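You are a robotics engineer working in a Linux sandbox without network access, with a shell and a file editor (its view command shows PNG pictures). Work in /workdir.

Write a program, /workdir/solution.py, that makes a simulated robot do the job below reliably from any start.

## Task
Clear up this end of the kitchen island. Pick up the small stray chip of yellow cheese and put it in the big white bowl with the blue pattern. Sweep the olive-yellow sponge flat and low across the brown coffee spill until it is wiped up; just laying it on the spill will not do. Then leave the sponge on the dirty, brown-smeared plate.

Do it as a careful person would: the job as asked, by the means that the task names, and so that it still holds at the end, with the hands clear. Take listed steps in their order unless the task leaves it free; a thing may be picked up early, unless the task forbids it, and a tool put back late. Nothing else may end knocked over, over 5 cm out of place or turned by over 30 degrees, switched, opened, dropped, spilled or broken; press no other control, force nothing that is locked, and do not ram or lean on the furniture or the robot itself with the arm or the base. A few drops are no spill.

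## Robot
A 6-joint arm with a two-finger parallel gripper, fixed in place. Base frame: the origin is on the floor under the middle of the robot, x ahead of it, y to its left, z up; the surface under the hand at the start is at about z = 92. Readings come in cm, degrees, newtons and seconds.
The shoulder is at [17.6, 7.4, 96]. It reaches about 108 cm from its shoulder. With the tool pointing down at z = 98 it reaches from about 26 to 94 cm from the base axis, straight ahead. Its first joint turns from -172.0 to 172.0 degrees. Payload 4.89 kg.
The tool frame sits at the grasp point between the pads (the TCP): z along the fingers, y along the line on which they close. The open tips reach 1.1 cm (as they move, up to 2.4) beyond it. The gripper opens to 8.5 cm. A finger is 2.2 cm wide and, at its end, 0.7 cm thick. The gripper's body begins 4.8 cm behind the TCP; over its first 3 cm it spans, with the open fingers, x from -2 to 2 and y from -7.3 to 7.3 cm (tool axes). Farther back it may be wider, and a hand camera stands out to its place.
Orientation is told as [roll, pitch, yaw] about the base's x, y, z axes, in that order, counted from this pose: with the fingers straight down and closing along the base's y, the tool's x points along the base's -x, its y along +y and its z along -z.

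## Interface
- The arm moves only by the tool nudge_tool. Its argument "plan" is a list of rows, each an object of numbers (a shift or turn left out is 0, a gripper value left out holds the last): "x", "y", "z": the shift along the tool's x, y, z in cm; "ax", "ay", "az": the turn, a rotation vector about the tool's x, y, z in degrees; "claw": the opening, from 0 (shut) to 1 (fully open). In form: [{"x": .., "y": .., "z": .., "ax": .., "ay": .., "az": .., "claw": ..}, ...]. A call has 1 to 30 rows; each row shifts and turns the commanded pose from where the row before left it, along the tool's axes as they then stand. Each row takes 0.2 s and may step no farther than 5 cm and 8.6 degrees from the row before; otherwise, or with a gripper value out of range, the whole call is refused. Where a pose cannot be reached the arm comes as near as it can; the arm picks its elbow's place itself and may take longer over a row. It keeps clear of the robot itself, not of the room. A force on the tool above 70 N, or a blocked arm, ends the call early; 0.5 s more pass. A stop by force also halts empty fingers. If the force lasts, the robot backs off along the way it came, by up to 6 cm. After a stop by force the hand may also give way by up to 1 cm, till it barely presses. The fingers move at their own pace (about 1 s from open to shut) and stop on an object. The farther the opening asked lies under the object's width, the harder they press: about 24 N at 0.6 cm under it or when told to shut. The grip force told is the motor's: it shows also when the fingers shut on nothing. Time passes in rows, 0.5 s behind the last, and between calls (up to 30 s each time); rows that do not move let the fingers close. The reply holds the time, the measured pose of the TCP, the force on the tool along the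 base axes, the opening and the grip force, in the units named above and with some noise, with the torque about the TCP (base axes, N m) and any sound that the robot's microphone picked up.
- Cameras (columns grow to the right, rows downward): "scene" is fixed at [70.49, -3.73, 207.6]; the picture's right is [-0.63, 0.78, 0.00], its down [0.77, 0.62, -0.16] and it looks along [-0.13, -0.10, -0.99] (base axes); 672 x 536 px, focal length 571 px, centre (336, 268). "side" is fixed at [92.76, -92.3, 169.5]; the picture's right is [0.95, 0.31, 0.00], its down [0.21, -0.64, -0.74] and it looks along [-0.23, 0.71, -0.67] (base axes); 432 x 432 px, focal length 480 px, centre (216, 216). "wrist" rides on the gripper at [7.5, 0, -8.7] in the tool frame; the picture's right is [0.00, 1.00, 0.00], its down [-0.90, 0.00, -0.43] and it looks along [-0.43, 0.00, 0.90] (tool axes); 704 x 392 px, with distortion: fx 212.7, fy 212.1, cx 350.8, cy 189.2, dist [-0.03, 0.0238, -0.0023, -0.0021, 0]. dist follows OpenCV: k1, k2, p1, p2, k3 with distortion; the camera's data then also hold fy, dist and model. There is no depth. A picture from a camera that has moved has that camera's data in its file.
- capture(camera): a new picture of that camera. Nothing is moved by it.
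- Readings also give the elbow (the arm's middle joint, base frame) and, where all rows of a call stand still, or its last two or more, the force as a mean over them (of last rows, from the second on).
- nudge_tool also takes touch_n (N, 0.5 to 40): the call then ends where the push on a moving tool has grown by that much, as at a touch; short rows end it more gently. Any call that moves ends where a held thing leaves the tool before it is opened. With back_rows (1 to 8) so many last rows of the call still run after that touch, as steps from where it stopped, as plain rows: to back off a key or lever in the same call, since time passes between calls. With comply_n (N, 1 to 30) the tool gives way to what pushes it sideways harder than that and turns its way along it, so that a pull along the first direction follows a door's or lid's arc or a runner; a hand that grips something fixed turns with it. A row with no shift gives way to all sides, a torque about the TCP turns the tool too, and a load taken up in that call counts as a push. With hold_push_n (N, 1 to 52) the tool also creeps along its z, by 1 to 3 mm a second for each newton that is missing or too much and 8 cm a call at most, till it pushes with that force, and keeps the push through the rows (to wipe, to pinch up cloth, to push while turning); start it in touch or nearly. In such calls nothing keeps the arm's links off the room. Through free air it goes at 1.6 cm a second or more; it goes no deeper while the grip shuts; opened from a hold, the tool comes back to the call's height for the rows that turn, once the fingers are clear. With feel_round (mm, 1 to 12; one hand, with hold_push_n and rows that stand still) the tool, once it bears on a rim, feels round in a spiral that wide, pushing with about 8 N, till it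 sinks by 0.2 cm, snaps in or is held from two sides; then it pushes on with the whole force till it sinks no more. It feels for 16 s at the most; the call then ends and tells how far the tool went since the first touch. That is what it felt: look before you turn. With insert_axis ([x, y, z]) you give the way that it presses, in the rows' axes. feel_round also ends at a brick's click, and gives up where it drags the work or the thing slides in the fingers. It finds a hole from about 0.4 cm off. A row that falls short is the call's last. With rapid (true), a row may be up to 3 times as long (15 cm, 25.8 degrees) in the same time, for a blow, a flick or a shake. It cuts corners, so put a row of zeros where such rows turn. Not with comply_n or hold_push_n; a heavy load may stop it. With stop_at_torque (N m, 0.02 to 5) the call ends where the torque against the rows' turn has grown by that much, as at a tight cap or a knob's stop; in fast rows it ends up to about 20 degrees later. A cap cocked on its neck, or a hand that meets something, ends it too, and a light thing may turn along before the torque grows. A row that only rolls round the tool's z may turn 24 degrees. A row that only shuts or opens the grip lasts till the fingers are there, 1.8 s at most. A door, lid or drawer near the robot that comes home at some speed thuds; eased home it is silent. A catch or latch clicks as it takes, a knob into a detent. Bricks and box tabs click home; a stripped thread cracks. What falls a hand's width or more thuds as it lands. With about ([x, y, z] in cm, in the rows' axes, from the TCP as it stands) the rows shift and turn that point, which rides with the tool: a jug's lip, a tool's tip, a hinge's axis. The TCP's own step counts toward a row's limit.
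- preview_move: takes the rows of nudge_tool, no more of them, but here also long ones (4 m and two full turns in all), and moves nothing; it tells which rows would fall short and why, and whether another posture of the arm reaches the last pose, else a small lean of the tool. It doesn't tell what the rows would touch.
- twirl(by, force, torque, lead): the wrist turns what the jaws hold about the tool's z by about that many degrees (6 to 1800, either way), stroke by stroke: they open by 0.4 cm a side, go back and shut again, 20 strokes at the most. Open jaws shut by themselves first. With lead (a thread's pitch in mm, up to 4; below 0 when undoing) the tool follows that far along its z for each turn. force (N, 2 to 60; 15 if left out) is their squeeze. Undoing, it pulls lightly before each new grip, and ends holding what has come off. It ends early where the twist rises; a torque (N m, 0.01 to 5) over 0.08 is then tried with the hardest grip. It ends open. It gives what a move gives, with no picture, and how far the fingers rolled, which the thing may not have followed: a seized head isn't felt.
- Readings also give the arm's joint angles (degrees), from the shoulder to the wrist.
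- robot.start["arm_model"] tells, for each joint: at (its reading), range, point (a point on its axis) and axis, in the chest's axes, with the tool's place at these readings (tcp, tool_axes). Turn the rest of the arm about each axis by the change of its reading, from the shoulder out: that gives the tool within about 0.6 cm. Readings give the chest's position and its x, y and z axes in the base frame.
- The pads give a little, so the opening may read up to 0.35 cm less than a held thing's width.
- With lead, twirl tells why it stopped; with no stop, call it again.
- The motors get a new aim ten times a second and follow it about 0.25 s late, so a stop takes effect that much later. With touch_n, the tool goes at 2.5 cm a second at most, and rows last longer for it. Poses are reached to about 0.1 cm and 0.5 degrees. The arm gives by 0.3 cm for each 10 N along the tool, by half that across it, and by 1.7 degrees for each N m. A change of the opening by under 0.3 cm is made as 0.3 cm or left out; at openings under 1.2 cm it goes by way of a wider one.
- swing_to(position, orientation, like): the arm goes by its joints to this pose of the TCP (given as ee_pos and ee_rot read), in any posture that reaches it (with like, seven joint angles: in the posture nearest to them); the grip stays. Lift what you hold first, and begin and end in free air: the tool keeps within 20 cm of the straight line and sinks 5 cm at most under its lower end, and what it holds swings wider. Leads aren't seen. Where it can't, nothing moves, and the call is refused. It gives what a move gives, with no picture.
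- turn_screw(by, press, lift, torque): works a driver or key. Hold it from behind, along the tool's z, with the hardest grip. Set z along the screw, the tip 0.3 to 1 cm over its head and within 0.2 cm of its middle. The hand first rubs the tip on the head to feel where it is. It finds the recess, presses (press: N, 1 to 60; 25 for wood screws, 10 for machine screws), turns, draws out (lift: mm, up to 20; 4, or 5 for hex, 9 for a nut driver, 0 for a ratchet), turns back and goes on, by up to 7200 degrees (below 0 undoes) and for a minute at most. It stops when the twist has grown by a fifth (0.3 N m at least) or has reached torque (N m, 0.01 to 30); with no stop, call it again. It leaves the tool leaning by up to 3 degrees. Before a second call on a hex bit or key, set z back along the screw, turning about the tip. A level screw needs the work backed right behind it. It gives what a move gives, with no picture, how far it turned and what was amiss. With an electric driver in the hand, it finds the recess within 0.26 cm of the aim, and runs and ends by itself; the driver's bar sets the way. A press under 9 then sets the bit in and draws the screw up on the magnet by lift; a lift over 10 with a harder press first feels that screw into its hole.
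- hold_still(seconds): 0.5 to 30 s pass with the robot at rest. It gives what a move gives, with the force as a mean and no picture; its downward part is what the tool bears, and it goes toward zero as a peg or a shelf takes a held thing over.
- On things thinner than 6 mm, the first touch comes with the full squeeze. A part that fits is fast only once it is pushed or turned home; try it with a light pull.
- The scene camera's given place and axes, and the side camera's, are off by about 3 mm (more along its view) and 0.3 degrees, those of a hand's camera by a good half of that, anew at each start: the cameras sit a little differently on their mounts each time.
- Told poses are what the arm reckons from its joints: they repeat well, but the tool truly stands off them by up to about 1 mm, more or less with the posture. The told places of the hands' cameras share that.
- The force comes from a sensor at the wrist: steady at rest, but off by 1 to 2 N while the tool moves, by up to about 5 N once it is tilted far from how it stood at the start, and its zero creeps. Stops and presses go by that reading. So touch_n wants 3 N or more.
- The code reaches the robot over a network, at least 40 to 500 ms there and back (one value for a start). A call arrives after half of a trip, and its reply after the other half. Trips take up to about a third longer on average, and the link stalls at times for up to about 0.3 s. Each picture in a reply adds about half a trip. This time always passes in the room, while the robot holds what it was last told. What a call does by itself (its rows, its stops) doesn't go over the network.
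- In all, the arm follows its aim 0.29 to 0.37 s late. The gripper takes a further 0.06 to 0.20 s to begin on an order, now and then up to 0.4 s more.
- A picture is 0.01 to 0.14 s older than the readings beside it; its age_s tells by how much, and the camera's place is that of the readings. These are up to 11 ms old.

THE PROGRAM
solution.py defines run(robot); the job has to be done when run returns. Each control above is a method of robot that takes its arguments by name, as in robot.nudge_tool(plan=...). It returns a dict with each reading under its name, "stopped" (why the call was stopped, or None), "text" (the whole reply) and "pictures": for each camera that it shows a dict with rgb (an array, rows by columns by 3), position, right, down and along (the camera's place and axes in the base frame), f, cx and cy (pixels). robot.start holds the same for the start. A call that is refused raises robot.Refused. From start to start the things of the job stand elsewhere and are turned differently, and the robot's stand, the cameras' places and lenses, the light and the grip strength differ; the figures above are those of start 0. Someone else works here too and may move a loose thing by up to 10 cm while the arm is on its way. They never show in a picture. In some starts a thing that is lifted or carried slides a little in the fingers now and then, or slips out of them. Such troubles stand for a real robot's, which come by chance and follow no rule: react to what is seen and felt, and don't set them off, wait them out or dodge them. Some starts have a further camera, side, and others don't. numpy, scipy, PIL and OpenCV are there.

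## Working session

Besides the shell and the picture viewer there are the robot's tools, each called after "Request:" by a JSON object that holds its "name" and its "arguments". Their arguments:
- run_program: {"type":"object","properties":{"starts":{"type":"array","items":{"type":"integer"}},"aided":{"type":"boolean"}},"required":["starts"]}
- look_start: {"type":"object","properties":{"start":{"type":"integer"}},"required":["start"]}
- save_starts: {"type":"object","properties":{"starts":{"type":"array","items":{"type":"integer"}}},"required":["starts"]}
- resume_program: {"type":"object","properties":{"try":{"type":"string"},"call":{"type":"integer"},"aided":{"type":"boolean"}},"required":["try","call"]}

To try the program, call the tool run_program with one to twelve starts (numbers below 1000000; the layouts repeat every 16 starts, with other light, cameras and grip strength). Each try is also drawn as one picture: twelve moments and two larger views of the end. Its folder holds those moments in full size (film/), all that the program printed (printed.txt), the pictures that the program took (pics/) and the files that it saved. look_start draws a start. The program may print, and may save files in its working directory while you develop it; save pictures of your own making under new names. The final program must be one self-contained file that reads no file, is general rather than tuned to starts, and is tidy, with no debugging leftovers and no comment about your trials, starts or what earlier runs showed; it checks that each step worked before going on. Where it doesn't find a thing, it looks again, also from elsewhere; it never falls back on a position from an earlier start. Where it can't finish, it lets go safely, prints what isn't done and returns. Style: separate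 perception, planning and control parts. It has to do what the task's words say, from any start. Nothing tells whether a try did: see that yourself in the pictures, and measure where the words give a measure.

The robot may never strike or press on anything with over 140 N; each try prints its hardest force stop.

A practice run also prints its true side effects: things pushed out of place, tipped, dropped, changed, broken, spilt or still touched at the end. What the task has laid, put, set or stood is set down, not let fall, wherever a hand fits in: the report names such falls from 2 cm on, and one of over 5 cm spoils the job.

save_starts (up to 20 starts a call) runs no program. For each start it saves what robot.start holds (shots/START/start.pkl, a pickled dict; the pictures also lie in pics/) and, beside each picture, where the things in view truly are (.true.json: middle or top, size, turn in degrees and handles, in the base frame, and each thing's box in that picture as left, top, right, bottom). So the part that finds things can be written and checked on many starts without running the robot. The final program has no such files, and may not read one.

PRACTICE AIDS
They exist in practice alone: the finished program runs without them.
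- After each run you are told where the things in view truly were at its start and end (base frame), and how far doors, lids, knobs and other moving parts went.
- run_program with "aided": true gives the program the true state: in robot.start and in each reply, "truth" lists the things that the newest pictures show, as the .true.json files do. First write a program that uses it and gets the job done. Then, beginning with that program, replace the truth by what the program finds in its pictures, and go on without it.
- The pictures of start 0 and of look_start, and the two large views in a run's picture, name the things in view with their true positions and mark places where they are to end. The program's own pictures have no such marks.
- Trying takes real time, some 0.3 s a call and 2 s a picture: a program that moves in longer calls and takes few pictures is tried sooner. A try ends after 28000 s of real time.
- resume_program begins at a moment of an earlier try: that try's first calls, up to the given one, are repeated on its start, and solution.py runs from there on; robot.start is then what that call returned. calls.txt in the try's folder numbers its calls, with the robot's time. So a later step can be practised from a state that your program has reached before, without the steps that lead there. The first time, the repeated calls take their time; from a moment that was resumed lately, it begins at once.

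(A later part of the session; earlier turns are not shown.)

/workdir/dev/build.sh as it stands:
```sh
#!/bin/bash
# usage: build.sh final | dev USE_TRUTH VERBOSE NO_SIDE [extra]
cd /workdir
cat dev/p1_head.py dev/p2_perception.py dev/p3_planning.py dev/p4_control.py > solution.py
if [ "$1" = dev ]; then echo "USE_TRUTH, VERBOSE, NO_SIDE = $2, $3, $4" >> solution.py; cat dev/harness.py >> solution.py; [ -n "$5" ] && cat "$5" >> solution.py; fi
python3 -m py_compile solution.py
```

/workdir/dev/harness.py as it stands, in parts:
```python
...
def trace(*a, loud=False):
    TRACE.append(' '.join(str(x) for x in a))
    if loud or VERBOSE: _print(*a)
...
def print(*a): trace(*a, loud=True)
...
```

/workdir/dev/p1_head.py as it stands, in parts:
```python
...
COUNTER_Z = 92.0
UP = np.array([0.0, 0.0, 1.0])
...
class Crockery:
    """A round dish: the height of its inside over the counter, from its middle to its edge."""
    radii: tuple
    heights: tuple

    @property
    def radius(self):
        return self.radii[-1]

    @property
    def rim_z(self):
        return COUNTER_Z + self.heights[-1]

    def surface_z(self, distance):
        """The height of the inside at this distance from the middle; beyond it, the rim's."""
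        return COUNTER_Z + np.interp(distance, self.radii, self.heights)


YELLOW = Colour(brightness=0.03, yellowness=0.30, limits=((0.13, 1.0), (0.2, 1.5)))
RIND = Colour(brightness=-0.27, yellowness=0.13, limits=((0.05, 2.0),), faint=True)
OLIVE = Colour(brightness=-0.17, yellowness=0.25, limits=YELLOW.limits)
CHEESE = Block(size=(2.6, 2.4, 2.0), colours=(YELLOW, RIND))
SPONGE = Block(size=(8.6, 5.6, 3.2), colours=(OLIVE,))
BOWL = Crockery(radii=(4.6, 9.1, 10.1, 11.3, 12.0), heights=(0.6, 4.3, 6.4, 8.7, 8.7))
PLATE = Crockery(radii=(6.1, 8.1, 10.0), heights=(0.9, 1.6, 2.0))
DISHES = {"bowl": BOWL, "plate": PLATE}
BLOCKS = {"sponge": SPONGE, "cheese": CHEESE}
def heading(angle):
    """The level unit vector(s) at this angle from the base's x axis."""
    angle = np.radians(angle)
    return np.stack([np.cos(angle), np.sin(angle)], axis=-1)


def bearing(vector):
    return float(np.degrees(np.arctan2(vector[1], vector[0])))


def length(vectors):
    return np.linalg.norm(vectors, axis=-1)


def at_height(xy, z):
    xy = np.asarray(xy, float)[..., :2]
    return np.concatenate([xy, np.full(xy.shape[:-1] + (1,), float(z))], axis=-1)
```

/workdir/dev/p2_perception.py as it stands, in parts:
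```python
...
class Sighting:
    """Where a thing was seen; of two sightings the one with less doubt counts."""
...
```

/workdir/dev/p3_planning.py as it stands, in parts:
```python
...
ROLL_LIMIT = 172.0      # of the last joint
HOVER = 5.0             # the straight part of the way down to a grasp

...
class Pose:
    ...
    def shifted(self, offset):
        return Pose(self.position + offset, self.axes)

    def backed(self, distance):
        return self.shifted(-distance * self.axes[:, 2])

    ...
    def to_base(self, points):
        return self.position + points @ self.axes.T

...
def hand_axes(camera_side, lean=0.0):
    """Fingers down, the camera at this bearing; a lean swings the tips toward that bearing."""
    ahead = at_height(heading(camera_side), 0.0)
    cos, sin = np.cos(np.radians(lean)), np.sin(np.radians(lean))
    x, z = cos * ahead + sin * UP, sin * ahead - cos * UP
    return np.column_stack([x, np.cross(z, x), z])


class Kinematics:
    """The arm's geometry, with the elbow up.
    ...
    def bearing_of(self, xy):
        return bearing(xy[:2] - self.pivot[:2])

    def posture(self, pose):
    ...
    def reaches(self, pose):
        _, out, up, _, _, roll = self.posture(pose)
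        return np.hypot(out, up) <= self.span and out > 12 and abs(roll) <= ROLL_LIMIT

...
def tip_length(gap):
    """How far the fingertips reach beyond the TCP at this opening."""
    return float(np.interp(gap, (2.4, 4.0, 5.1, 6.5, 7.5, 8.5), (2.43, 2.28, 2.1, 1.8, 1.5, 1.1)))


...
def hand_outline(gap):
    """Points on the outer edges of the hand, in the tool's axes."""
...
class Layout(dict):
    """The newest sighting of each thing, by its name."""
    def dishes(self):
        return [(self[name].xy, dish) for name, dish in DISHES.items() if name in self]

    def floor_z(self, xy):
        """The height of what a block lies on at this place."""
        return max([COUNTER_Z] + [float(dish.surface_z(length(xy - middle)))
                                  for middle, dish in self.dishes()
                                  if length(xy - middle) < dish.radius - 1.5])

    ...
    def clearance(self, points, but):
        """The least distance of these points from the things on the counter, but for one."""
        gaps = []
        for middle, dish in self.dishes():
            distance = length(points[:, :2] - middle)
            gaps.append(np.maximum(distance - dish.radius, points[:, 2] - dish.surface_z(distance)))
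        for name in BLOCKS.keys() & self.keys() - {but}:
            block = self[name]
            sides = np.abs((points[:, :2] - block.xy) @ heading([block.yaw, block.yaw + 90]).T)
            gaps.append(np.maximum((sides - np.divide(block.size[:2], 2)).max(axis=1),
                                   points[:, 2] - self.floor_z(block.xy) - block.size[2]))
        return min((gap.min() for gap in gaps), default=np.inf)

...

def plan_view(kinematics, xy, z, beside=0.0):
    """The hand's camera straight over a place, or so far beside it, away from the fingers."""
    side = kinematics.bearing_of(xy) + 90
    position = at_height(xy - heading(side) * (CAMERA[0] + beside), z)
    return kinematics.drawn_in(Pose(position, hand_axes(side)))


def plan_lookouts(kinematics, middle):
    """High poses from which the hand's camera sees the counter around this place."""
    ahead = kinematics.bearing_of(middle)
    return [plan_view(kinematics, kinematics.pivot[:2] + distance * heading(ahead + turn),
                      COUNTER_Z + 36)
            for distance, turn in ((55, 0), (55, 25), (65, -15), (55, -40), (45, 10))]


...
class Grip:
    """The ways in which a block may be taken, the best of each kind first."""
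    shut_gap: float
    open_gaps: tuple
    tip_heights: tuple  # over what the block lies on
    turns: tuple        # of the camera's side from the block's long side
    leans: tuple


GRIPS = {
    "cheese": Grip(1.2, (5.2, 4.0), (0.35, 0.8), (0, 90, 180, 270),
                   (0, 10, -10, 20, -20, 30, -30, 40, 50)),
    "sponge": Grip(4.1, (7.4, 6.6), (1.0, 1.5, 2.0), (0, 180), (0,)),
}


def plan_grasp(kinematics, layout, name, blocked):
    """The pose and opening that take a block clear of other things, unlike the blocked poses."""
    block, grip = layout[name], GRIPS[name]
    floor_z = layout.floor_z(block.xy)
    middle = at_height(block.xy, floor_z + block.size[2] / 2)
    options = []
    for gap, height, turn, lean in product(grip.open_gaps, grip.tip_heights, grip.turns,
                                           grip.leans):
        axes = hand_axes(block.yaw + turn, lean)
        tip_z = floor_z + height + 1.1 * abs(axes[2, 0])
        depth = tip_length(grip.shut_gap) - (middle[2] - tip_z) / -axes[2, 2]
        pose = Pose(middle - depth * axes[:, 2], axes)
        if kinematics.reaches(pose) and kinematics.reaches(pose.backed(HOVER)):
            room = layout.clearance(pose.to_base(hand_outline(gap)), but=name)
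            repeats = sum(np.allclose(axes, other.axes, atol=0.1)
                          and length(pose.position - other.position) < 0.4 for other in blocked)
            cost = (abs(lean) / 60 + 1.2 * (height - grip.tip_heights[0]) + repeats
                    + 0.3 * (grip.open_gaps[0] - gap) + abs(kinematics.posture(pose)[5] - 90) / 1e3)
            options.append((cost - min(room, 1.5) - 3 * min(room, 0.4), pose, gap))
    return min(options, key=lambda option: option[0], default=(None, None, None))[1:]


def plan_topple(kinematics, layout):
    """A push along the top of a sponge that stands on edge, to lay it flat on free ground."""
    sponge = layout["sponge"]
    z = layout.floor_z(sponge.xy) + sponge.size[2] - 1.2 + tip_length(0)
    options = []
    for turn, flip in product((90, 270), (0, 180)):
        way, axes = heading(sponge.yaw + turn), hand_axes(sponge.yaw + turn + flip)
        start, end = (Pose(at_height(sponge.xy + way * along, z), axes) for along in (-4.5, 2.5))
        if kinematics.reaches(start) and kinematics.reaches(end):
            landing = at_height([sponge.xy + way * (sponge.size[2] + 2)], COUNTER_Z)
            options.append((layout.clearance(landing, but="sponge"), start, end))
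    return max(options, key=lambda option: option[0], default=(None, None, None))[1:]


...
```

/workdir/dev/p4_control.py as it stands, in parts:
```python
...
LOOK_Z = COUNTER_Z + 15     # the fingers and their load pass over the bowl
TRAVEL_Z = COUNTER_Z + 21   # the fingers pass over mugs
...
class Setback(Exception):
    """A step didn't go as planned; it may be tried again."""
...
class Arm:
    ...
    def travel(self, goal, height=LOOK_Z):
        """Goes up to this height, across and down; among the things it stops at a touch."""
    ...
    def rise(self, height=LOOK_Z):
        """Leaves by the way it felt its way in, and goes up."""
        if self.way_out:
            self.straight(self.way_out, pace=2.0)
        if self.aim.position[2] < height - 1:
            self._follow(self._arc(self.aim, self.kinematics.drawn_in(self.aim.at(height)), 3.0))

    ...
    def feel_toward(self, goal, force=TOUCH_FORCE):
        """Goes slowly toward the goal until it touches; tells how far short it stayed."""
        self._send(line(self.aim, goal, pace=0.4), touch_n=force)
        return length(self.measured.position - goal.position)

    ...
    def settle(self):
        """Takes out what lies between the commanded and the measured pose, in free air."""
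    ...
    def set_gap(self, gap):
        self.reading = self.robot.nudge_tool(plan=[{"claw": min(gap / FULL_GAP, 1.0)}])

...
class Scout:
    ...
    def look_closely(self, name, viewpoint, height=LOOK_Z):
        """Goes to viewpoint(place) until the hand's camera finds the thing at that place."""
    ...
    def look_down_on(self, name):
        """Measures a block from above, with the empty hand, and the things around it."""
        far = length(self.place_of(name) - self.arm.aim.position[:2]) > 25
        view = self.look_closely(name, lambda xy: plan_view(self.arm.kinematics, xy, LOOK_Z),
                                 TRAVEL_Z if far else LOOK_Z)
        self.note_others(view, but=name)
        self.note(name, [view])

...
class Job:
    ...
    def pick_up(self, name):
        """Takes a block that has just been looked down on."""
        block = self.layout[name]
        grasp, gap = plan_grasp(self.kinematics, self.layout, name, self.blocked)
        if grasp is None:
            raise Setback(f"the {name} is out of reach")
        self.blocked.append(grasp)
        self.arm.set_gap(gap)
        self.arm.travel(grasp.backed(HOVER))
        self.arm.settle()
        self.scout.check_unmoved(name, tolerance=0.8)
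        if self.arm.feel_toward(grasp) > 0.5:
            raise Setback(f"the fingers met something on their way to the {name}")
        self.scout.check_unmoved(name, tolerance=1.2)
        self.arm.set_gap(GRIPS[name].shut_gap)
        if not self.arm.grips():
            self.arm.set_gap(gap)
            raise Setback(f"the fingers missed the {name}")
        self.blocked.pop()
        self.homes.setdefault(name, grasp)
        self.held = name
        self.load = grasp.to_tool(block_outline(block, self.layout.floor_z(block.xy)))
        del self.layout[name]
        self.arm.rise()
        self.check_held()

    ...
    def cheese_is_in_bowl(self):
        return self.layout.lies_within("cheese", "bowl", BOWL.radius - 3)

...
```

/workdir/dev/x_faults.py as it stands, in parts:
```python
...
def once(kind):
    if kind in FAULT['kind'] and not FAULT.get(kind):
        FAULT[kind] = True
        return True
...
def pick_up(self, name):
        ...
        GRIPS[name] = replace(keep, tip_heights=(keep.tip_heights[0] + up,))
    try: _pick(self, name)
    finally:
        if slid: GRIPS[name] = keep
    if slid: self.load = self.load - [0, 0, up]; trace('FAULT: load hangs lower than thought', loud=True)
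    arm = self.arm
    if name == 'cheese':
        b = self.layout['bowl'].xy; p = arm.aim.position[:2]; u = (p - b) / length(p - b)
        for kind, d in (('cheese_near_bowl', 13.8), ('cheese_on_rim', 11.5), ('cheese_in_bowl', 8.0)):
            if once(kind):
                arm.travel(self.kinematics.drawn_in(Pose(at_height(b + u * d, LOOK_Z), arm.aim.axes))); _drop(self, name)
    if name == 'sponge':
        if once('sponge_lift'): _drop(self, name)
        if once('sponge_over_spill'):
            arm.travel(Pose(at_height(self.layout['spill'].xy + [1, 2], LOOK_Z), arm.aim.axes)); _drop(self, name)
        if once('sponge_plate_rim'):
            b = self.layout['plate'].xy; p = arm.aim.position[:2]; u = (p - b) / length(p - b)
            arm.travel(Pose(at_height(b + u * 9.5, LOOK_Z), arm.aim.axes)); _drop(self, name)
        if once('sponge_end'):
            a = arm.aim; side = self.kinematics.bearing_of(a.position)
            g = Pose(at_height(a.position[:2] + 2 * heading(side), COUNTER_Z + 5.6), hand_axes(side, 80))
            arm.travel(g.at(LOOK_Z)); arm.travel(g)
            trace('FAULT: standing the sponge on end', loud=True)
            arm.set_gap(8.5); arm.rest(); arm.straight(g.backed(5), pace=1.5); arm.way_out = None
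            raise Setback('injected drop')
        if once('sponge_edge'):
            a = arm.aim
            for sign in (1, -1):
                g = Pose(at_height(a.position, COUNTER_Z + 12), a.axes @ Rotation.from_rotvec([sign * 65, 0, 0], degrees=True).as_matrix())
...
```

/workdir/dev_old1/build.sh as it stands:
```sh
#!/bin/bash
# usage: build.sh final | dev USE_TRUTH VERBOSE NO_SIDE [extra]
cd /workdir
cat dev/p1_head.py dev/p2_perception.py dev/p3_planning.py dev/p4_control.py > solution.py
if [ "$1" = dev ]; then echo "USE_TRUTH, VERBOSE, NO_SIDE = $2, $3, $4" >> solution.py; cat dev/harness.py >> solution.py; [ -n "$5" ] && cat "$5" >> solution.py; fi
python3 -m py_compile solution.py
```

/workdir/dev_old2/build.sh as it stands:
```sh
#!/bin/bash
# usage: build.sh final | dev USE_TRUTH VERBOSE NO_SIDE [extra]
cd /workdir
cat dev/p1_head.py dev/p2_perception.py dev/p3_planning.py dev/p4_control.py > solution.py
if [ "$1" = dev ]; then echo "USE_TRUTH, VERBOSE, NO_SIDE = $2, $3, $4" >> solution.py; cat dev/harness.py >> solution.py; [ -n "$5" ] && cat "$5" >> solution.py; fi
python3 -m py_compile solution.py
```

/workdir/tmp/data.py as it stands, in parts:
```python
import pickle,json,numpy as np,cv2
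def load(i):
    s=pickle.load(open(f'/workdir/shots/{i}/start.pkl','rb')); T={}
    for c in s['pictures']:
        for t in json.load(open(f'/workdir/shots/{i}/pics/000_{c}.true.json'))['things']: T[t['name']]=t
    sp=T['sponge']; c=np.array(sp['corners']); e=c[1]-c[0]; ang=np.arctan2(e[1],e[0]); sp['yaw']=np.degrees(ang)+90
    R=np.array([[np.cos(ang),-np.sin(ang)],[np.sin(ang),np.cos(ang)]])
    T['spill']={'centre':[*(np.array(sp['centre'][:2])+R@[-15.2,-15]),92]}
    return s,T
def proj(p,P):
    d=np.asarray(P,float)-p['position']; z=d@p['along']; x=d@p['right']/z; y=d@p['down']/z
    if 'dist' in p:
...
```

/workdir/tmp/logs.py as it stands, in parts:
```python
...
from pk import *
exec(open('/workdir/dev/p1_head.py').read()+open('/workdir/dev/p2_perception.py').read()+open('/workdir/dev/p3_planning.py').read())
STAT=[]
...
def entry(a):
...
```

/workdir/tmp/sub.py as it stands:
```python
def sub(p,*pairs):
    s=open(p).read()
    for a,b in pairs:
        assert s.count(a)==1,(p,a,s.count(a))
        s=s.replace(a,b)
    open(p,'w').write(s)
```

View /workdir/tmp/a.png

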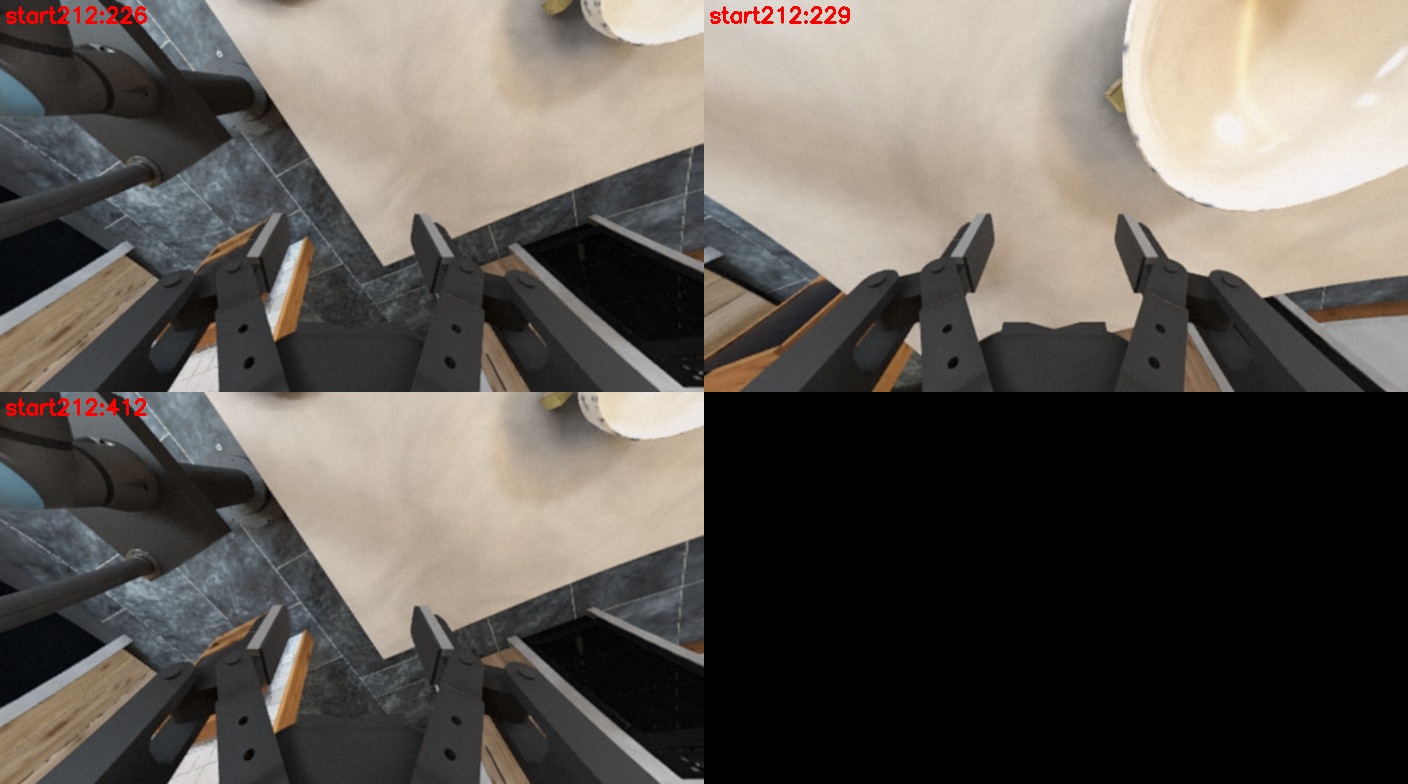

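```bash
cd /workdir && python3 - <<'E'
import sys; sys.path.insert(0,'tmp')
from sub import sub
sub('dev/p1_head.py',
('''    radii: tuple
    heights: tuple
''','''    radii: tuple
    heights: tuple
    bed: float          # what lies within this radius lies in the dish, not under its rim
    taper: float = 0.0  # by how much its outside draws in for each cm below the rim
'''),
('''        return COUNTER_Z + np.interp(distance, self.radii, self.heights)
''','''        return COUNTER_Z + np.interp(distance, self.radii, self.heights)

    def gap(self, distance, z):
        """How far a point at this distance from the middle and this height is from the dish."""
        outside = self.radius - self.taper * np.maximum(self.rim_z - 0.5 - z, 0.0)
        return np.maximum(distance - outside, z - self.surface_z(distance))
'''),
('''BOWL = Crockery(radii=(4.6, 9.1, 10.1, 11.3, 12.0), heights=(0.6, 4.3, 6.4, 8.7, 8.7))
PLATE = Crockery(radii=(6.1, 8.1, 10.0), heights=(0.9, 1.6, 2.0))
''','''BOWL = Crockery(radii=(4.6, 9.1, 10.1, 11.3, 12.0), heights=(0.6, 4.3, 6.4, 8.7, 8.7),
                bed=8.0, taper=0.55)
PLATE = Crockery(radii=(6.1, 8.1, 10.0), heights=(0.9, 1.6, 2.0), bed=8.5)
'''))
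sub('dev/p3_planning.py',
('if length(xy - middle) < dish.radius - 1.5])','if length(xy - middle) < dish.bed])'),
('''        gaps = []
        for middle, dish in self.dishes():
            distance = length(points[:, :2] - middle)
            gaps.append(np.maximum(distance - dish.radius, points[:, 2] - dish.surface_z(distance)))
''','''        gaps = [dish.gap(length(points[:, :2] - middle), points[:, 2])
                for middle, dish in self.dishes()]
'''),
('''def plan_view(kinematics, xy, z, beside=0.0):
    """The hand's camera straight over a place, or so far beside it, away from the fingers."""
    side = kinematics.bearing_of(xy) + 90
''','''def plan_view(kinematics, xy, z, beside=0.0, turn=0.0):
    """The hand's camera straight over a place, or so far beside it, away from the fingers."""
    side = kinematics.bearing_of(xy) + 90 + turn
'''),
('''def plan_lookouts(''','''def plan_view_of_block(kinematics, layout, xy, z):
    """The camera over a block; next to the bowl it stands farther out, to see under the rim."""
    middle = layout["bowl"].xy if "bowl" in layout else xy
    if not BOWL.bed < length(xy - middle) < BOWL.radius + 3:
        return plan_view(kinematics, xy, z)
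    outward = bearing(xy - middle)
    return plan_view(kinematics, middle + heading(outward) * (BOWL.radius + 11), z,
                     turn=(outward - kinematics.bearing_of(xy) + 90) % 180 - 90)


def plan_lookouts('''),
('HOVER = 5.0             # the straight part of the way down to a grasp','HOVER = 5.0             # the straight part of the way down to an upright grasp'),
('''    turns: tuple        # of the camera's side from the block's long side
    leans: tuple
''','''    turns: tuple        # of the camera's side from the block's long side
    skews: tuple = (0,)  # further turns, which the closing fingers take out
    leans: tuple = (0,)
'''),
('''    "cheese": Grip(1.2, (5.2, 4.0), (0.35, 0.8), (0, 90, 180, 270),
                   (0, 10, -10, 20, -20, 30, -30, 40, 50)),
    "sponge": Grip(4.1, (7.4, 6.6), (1.0, 1.5, 2.0), (0, 180), (0,)),
''','''    "cheese": Grip(1.2, (5.2, 4.0), (0.35, 0.8), (0, 90, 180, 270), skews=(0, 25, -25),
                   leans=(0, 10, -10, 20, -20, 30, -30, 40, 50)),
    "sponge": Grip(4.1, (7.4, 6.6), (1.0, 1.5, 2.0), (0, 180)),
'''))
s=open('dev/p3_planning.py').read()
a=s.index('def plan_grasp('); b=s.index('def plan_topple(')
s=s[:a]+'''def plan_grasp(kinematics, layout, name, blocked):
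    """The poses before a block and at it, and the opening, that take it clear of other things.

    A grasp like one of the blocked ones is chosen only for want of others.
    """
    block, grip = layout[name], GRIPS[name]
    floor_z = layout.floor_z(block.xy)
    middle = at_height(block.xy, floor_z + block.size[2] / 2)
    options = []
    for height, turn, skew, lean in product(grip.tip_heights, grip.turns, grip.skews, grip.leans):
        axes = hand_axes(block.yaw + turn + skew, lean)
        tip_z = floor_z + height + 1.1 * abs(axes[2, 0])
        depth = tip_length(grip.shut_gap) - (middle[2] - tip_z) / -axes[2, 2]
        pose = Pose(middle - depth * axes[:, 2], axes)
        hover = pose.backed(HOVER + abs(lean) / 5)
        if not (kinematics.reaches(pose) and kinematics.reaches(hover)):
            continue
        repeats = sum(np.allclose(axes, other.axes, atol=0.1)
                      and length(pose.position - other.position) < 0.4 for other in blocked)
        cost = (abs(lean) / 60 + abs(skew) / 30 + 1.2 * (height - grip.tip_heights[0]) + repeats
                + abs(kinematics.posture(pose)[5] - 90) / 1e3)
        for gap in grip.open_gaps:
            room = layout.clearance(pose.to_base(hand_outline(gap)), but=name)
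            options.append((cost + 0.3 * (grip.open_gaps[0] - gap)
                            - min(room, 1.5) - 3 * min(room, 0.4), hover, pose, gap))
    return min(options, key=lambda option: option[0], default=(None,) * 4)[1:]


'''+s[b:]
open('dev/p3_planning.py','w').write(s)
sub('dev/p4_control.py',
('''        view = self.look_closely(name, lambda xy: plan_view(self.arm.kinematics, xy, LOOK_Z),
                                 TRAVEL_Z if far else LOOK_Z)
''','''        view = self.look_closely(
            name, lambda xy: plan_view_of_block(self.arm.kinematics, self.layout, xy, LOOK_Z),
            TRAVEL_Z if far else LOOK_Z)
'''),
('''        grasp, gap = plan_grasp(''','''        hover, grasp, gap = plan_grasp('''),
('''        self.arm.travel(grasp.backed(HOVER))
        self.arm.settle()''','''        self.arm.travel(hover)
        self.arm.settle()'''),
('"bowl", BOWL.radius - 3)','"bowl", BOWL.bed)'))
E
cat > tmp/under.py <<'E'
import sys,os; sys.path.insert(0,'/workdir/tmp')
from logs import *
from data import load
rng=np.random.default_rng(0)
def solid(p,m):
    d=length(p[:,:2]-m); return np.maximum(d-BOWL.radius,p[:,2]-BOWL.surface_z(d)).min()
for d in (9.,10,11,12,13.5,16,22):
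    out=[]
    for i in range(16):
        s,T=load(i); k=Kinematics(s); m=np.array(T['patterned bowl']['centre'][:2])
        a=k.bearing_of(m)+180+rng.uniform(-60,90); l=Layout(bowl=Sighting(m,.1)); l['cheese']=Sighting(m+d*heading(a),.1,rng.uniform(0,180),CHEESE.size)
        t=time.time(); h,g,gap=plan_grasp(k,l,'cheese',[]); t=time.time()-t
        if g is None: out.append('  none'); continue
        H=hand_outline(gap); room=l.clearance(g.to_base(H),'cheese')
        way=min(l.clearance(g.backed(b).to_base(H),'cheese') for b in np.linspace(0,length(h.position-g.position),12))
        out.append('%d/%.1f/%.1f/%.1f'%(np.degrees(np.arcsin(g.axes[2,0])).round(),room,way,solid(h.to_base(H),m))+('s' if abs((bearing(g.axes[:,0])-l['cheese'].yaw+45)%90-45)>5 else '')+('!' if g.to_base(H)[:,2].min()<92.2 else ''))
    print(d,'%.2fs'%t,*out)
E
python3 tmp/under.py
```

```text
9.0 0.06s 50/0.3/0.3/8.7s 50/-0.2/-0.2/8.3s 40/-0.7/-0.7/3.3s 50/0.3/0.3/8.7s 50/0.1/0.1/8.6 50/0.2/0.2/8.7s 50/0.3/0.3/8.8s 50/-0.1/-0.1/8.4s 50/-0.1/-0.1/8.4s -30/-0.1/-0.1/2.6s 50/0.1/0.1/8.5 50/0.4/0.4/8.8 50/0.4/0.4/8.8s 0/-0.6/-0.7/-1.5s 50/0.2/0.2/8.6 50/0.1/0.1/8.6s
10 0.06s -30/0.5/0.5/2.6 30/1.1/1.1/2.9s 50/1.0/1.0/9.2s 50/-0.8/-0.8/3.2 50/0.8/0.8/9.0s 50/1.0/1.0/9.2s 50/0.9/0.9/9.1 50/0.6/0.6/8.8 -30/0.9/0.9/2.8 50/0.8/0.8/9.0 50/1.0/1.0/9.2s -30/0.7/0.7/2.6s 30/1.0/1.0/2.8s -30/0.9/0.9/2.8s -30/1.0/1.0/2.8s -30/0.8/0.8/2.7
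11 0.04s -30/0.9/0.9/2.9 -30/1.2/1.2/3.2s -20/1.6/0.8/1.3 50/1.2/1.2/9.4 30/1.8/1.8/3.7 20/1.4/0.7/1.2 30/1.8/1.8/3.7 40/-0.5/-0.6/3.1 30/1.4/1.4/3.3 30/1.8/1.8/3.7s -30/0.8/0.8/2.8 30/1.4/1.4/3.4s 40/2.1/2.1/7.0s 50/0.6/0.6/8.6s 40/2.0/2.0/6.9s 50/0.5/0.5/8.0s
12 0.05s 50/1.5/1.5/9.4 50/1.0/1.0/7.6s 20/1.6/1.5/2.1 40/1.8/1.8/6.7s -30/2.1/2.1/4.1s 20/1.6/1.5/2.0 50/1.5/1.5/9.4 20/1.6/1.6/2.2 30/1.8/1.8/3.7 30/1.8/1.8/3.7 50/1.2/1.2/8.8 40/1.4/1.4/6.1 -30/1.8/1.8/3.7 30/1.9/1.9/3.8s -10/1.4/0.4/0.3 20/1.6/1.4/2.0
13.5 0.05s -20/1.7/1.6/2.5 20/2.3/2.3/3.4 40/1.5/1.5/5.9s 20/1.7/1.6/2.5 20/2.1/2.1/2.8 50/1.7/1.7/8.3s 20/1.9/1.8/2.6 40/2.3/2.3/6.7s -30/1.5/1.5/4.0 -10/1.4/1.1/1.1s -10/1.5/1.5/1.6 -30/2.5/2.5/4.7s 50/1.7/1.7/8.3 -10/1.5/1.5/1.5 50/3.2/3.2/11.2 30/2.0/2.0/4.3
16 0.07s 0/1.4/1.4/2.5 10/1.8/1.8/3.9 30/3.0/3.0/7.5 -10/2.6/2.6/3.4 30/2.3/2.3/5.4 10/1.7/1.7/2.5 0/1.4/1.4/2.3 40/3.0/3.0/7.4s 10/1.8/1.8/3.2 10/1.8/1.8/2.6s 0/1.6/1.6/3.0 -20/3.7/3.7/6.2 20/2.5/2.5/4.1 0/1.5/1.5/2.6 10/1.8/1.8/3.4 -10/2.1/2.1/2.7
22 0.07s 0/3.2/3.2/3.8 50/7.6/7.6/13.3s 20/3.6/3.6/5.5 50/7.6/7.6/13.2s 0/3.3/3.3/3.9 10/2.4/2.4/8.7 0/3.2/3.2/3.8 50/7.5/7.5/13.2s 0/3.0/3.0/3.7 0/4.5/4.5/4.7 0/3.5/3.5/4.0 -10/5.7/5.7/6.8 -30/3.1/3.1/5.6 0/3.1/3.1/3.7 -20/2.0/1.9/4.2 0/4.6/4.6/7.1
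```

```bash
cd /workdir && python3 - <<'E'
import sys; sys.path.insert(0,'tmp')
from sub import sub
sub('dev/x_faults.py',
("hand_axes(side, 80))","hand_axes(side + 14, 77))"),
("""        for kind, d in (('cheese_near_bowl'""","""        for kind, d in (('under10', 10.2), ('under11', 11.0), ('under12', 12.2)):
            if once(kind):
                l = Layout(self.layout); l['cheese'] = Sighting(b + u * d, 1, bearing(u), CHEESE.size)
                h, g, _ = plan_grasp(self.kinematics, l, 'cheese', [])
                arm.travel(h); arm.feel_toward(g.shifted(0.4 * UP))
                trace('FAULT: cheese put under the rim', d, loud=True)
                arm.set_gap(4.5); arm.rise(); raise Setback('injected drop')
        for kind, d in (('cheese_near_bowl'"""))
E
cat > /tmp/kind.py <<'E'
KINDS = [('under10', 'sponge_end'), ('under11', 'sponge_end'), ('under12', )]
def KIND(robot):
    return KINDS[int(abs(robot.start['ee_pos'][0] * 100 + robot.start['ee_pos'][1] * 100)) % len(KINDS)]
E
cat /tmp/kind.py dev/x_faults.py > /tmp/extra.py; dev/build.sh dev 0 0 0 /tmp/extra.py
```

```text
(no output)
```

Request:
{"name": "run_program", "arguments": {"starts": [212,216,217,218,219,221,222,223], "aided": true}}

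```text
start 212: the program ran to its end; ended at 206 s after 127 calls; force stops 0; side effects: none; picture: runs/019_start212/film.png
truly, at the start (base frame, cm): hard cheese middle [49.8, -55.5, 93.0], turned -23.0 degrees; patterned bowl middle [97.9, -33.6, 96.3], turned -170.0 degrees; sponge middle [70.0, -5.0, 93.6]; supper plate middle [54.4, -1.3, 93.0], turned -78.0 degrees
truly, at the end (base frame, cm): hard cheese middle [95.3, -32.8, 93.6], turned -107.0 degrees; patterned bowl middle [97.9, -33.6, 96.3], turned -170.0 degrees; sponge middle [54.5, -1.1, 94.5]; supper plate middle [54.5, -0.9, 93.0], turned -75.0 degrees
FAULT kind ('under11', 'sponge_end')
16 ['pick_up', 'travel'] 11 t 28.1 [65.9, -50.84, 106.67] [5.3, 7.4, -132.6] F [-0.7, 0.3, -0.7] gap 1.22 0.1 q 52.2 80.6 stopped in row 5: the held thing left the tool; the commanded pose is now the measured one ['heard: thud']
Setback: stopped in row 5: the held thing left the tool; the commanded pose is now the measured one
35 ['look_closely', 'travel'] 12 t 53.3 [81.5, -43.86, 106.47] [8.5, 10.2, -167.3] F [-0.8, 0.0, 0.3] gap 1.22 0.1 q 35.9 128.6 stopped in row 7: the held thing left the tool; the commanded pose is now the measured one ['heard: thud']
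Setback: stopped in row 7: the held thing left the tool; the commanded pose is now the measured one
85 ['pick_up', 'travel'] 21 t 130.9 [71.93, -5.26, 104.43] [2.6, 77.6, -167.7] F [-4.7, -0.6, 0.8] gap 4.28 4.6 q 123.3 169.3 stopped in row 12: the arm was blocked (forearm on something outside); the commanded pose  
Setback: stopped in row 12: the arm was blocked (forearm on something outside); the commanded pose is now the measured one
Done: cheese in the bowl, spill wiped up, sponge on the plate.
calls 127 time 206.1

start 216: the program ran to its end; ended at 175 s after 87 calls; force stops 0; side effects: none; picture: runs/019_start216/film.png
truly, at the start (base frame, cm): hard cheese middle [8.0, -71.2, 93.0], turned 147.0 degrees; patterned bowl middle [40.4, -88.3, 96.3], turned -40.0 degrees; sponge middle [38.9, -46.0, 93.6]; supper plate middle [38.0, -26.0, 93.0], turned -132.0 degrees
truly, at the end (base frame, cm): hard cheese middle [39.7, -86.1, 93.6], turned 114.0 degrees; patterned bowl middle [40.4, -88.3, 96.3], turned -40.0 degrees; sponge middle [37.7, -25.8, 94.5]; supper plate middle [38.0, -26.0, 93.0], turned -132.0 degrees
FAULT kind ('under12',)
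Setback: stopped in row 12: the force on the tool changed by as much as was asked; the commanded pose now lies on the row's line, as far along as the tool got
Done: cheese in the bowl, spill wiped up, sponge on the plate.
calls 87 time 173.0

start 217: the program ran to its end; ended at 255 s after 115 calls; force stops 0; side effects: none; picture: runs/019_start217/film.png
truly, at the start (base frame, cm): hard cheese middle [54.7, -42.9, 93.0], turned 130.0 degrees; patterned bowl middle [86.2, -42.0, 96.3], turned -44.0 degrees; sponge middle [65.0, 0.0, 93.6]; supper plate middle [59.2, 23.6, 93.0], turned -131.0 degrees
truly, at the end (base frame, cm): hard cheese middle [86.2, -41.9, 93.6], turned 66.0 degrees; patterned bowl middle [86.2, -42.0, 96.3], turned -44.0 degrees; sponge middle [59.1, 23.6, 94.5]; supper plate middle [59.2, 23.6, 93.0], turned -131.0 degrees; wooden cooking spoon middle [97.4, 28.6, 109.7], turned -155.0 degrees; ribbed mug middle [93.7, 11.9, 98.9], turned 35.0 degrees; stoneware spoon jug middle [97.0, 30.0, 105.3], turned -160.0 degrees; black tray middle [97.0, 5.0, 92.8], turned -180.0 degrees
truly, parts that move: pop-up plug slides from 0 (shut) to 6 (open) mm: 0 at the start, 0 to 0 on the way, 0 at the end
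FAULT kind ('under12',)
FAULT: cheese put under the rim 12.2
Setback: injected drop
Setback: the fingers met something on their way to the cheese
Done: cheese in the bowl, spill wiped up, sponge on the plate.
calls 115 time 252.1

start 218: the program ran to its end; ended at 214 s after 111 calls; force stops 0; side effects: none; picture: runs/019_start218/film.png
truly, at the start (base frame, cm): hard cheese middle [52.7, -50.7, 93.0], turned -179.0 degrees; patterned bowl middle [82.1, -37.7, 96.3], turned 77.0 degrees; sponge middle [65.0, 0.0, 93.6]; supper plate middle [41.9, 4.9, 93.0], turned -88.0 degrees
truly, at the end (base frame, cm): hard cheese middle [82.4, -37.8, 93.6], turned 157.0 degrees; patterned bowl middle [82.1, -37.7, 96.3], turned 77.0 degrees; sponge middle [42.0, 4.9, 94.5]; supper plate middle [41.8, 4.8, 93.0], turned -87.0 degrees
FAULT kind ('under11', 'sponge_end')
FAULT: cheese put under the rim 11.0
Setback: injected drop
69 ['pick_up', 'travel'] 21 t 132.3 [66.95, 0.06, 104.33] [2.1, 77.4, -163.9] F [2.8, -4.3, -0.6] gap 4.2 5.3 q 132.0 168.1 stopped in row 13: the arm was blocked (forearm on something outside); the commanded pose  
Setback: stopped in row 13: the arm was blocked (forearm on something outside); the commanded pose is now the measured one
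Done: cheese in the bowl, spill wiped up, sponge on the plate.
calls 111 time 213.5

start 219: the program ran to its end; ended at 194 s after 108 calls; force stops 0; side effects: none; picture: runs/019_start219/film.png
truly, at the start (base frame, cm): hard cheese middle [66.6, -35.3, 93.0], turned 107.0 degrees; patterned bowl middle [104.1, -37.8, 96.3], turned 117.0 degrees; sponge middle [65.0, 5.0, 93.6]; supper plate middle [56.1, 29.6, 93.0], turned -42.0 degrees
truly, at the end (base frame, cm): hard cheese middle [101.7, -36.9, 93.6], turned 72.0 degrees; patterned bowl middle [104.1, -37.8, 96.3], turned 117.0 degrees; sponge middle [55.8, 29.6, 94.5]; supper plate middle [56.1, 29.6, 93.0], turned -42.0 degrees; wooden cooking spoon middle [97.4, 33.6, 109.7], turned -155.0 degrees; ribbed mug middle [93.7, 16.9, 98.9], turned 35.0 degrees; stoneware spoon jug middle [97.0, 35.0, 105.3], turned -160.0 degrees
truly, parts that move: pop-up plug slides from 0 (shut) to 6 (open) mm: 0 at the start, 0 to 0 on the way, 0 at the end
FAULT kind ('under12',)
FAULT: cheese put under the rim 12.2
Setback: injected drop
Done: cheese in the bowl, spill wiped up, sponge on the plate.
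calls 108 time 193.2

start 221: the program ran to its end; ended at 251 s after 111 calls; force stops 0; side effects: none; picture: runs/019_start221/film.png
truly, at the start (base frame, cm): hard cheese middle [43.0, -57.9, 93.0], turned -83.0 degrees; patterned bowl middle [83.7, -38.4, 96.3], turned 130.0 degrees; sponge middle [65.0, -5.0, 93.6]; supper plate middle [44.7, 11.7, 93.0], turned -23.0 degrees
truly, at the end (base frame, cm): hard cheese middle [88.3, -44.6, 93.6], turned -115.0 degrees; patterned bowl middle [88.1, -44.8, 96.3], turned 130.0 degrees; sponge middle [44.4, 11.5, 94.5]; supper plate middle [44.7, 11.7, 93.0], turned -23.0 degrees
FAULT kind ('under11', 'sponge_end')
FAULT: cheese put under the rim 11.0
Setback: injected drop
   truth 25 patterned bowl [83.7, -38.4, 96.3] -> [88.1, -44.8, 96.3] 0
69 ['pick_up', 'travel'] 21 t 154.8 [66.78, -5.21, 104.23] [2.4, 77.3, -168.4] F [0.8, -3.6, 0.9] gap 4.29 4.7 q 131.9 167.9 stopped in row 13: the arm was blocked (forearm on something outside); the commanded pose  
Setback: stopped in row 13: the arm was blocked (forearm on something outside); the commanded pose is now the measured one
Done: cheese in the bowl, spill wiped up, sponge on the plate.
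calls 111 time 249.3

start 222: the program ran to its end; ended at 225 s after 120 calls; force stops 0; side effects: none; picture: runs/019_start222/film.png
truly, at the start (base frame, cm): hard cheese middle [60.5, -27.4, 93.0], turned -142.0 degrees; patterned bowl middle [93.7, -47.0, 96.3], turned 135.0 degrees; sponge middle [70.0, -5.0, 93.6]; supper plate middle [59.4, 21.3, 93.0], turned -165.0 degrees
truly, at the end (base frame, cm): hard cheese middle [93.1, -47.1, 93.9], turned -67.0 degrees; patterned bowl middle [93.7, -47.0, 96.3], turned 135.0 degrees; sponge middle [60.0, 21.1, 94.5]; supper plate middle [59.4, 21.3, 93.0], turned -165.0 degrees; wooden cooking spoon middle [102.4, 23.6, 109.7], turned -155.0 degrees; ribbed mug middle [98.7, 6.9, 98.9], turned 35.0 degrees; stoneware spoon jug middle [102.0, 25.0, 105.3], turned -160.0 degrees
truly, parts that move: pop-up plug slides from 0 (shut) to 6 (open) mm: 0 at the start, 0 to 0 on the way, 0 at the end
FAULT kind ('under10', 'sponge_end')
FAULT: cheese put under the rim 10.2
Setback: injected drop
78 ['pick_up', 'travel'] 21 t 143.4 [72.23, -4.99, 104.51] [2.5, 77.7, -168.1] F [-0.9, -0.1, 0.2] gap 4.29 4.5 q 122.8 169.8 stopped in row 12: the arm was blocked (forearm on something outside); the commanded pose  
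Setback: stopped in row 12: the arm was blocked (forearm on something outside); the commanded pose is now the measured one
Done: cheese in the bowl, spill wiped up, sponge on the plate.
calls 120 time 223.7

start 223: the program ran to its end; ended at 234 s after 113 calls; force stops 0; side effects: none; picture: runs/019_start223/film.png
truly, at the start (base frame, cm): hard cheese middle [71.0, -27.4, 93.0], turned 25.0 degrees; patterned bowl middle [89.6, -38.0, 96.3], turned 83.0 degrees; sponge middle [70.0, -5.0, 93.6]; supper plate middle [65.9, 15.8, 93.0], turned 66.0 degrees
truly, at the end (base frame, cm): hard cheese middle [89.6, -38.2, 93.6], turned -21.0 degrees; patterned bowl middle [89.7, -38.1, 96.3], turned 83.0 degrees; sponge middle [66.2, 15.7, 94.5]; supper plate middle [65.9, 15.8, 93.0], turned 66.0 degrees; ribbed mug middle [98.7, 6.9, 98.9], turned 35.0 degrees; wooden cooking spoon middle [102.4, 23.6, 109.7], turned -155.0 degrees; stoneware spoon jug middle [102.0, 25.0, 105.3], turned -160.0 degrees; black tray middle [102.0, 0.0, 92.8], turned -180.0 degrees
truly, parts that move: pop-up plug slides from 0 (shut) to 6 (open) mm: 0 at the start, 0 to 0 on the way, 0 at the end
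FAULT kind ('under11', 'sponge_end')
FAULT: cheese put under the rim 11.0
Setback: injected drop
71 ['pick_up', 'travel'] 21 t 147.5 [72.07, -5.41, 104.26] [2.7, 77.4, -168.1] F [0.4, -3.1, 0.2] gap 4.21 4.7 q 123.1 169.3 stopped in row 13: the arm was blocked (forearm on something outside); the commanded pose  
Setback: stopped in row 13: the arm was blocked (forearm on something outside); the commanded pose is now the measured one
Done: cheese in the bowl, spill wiped up, sponge on the plate.
calls 113 time 233.1
```

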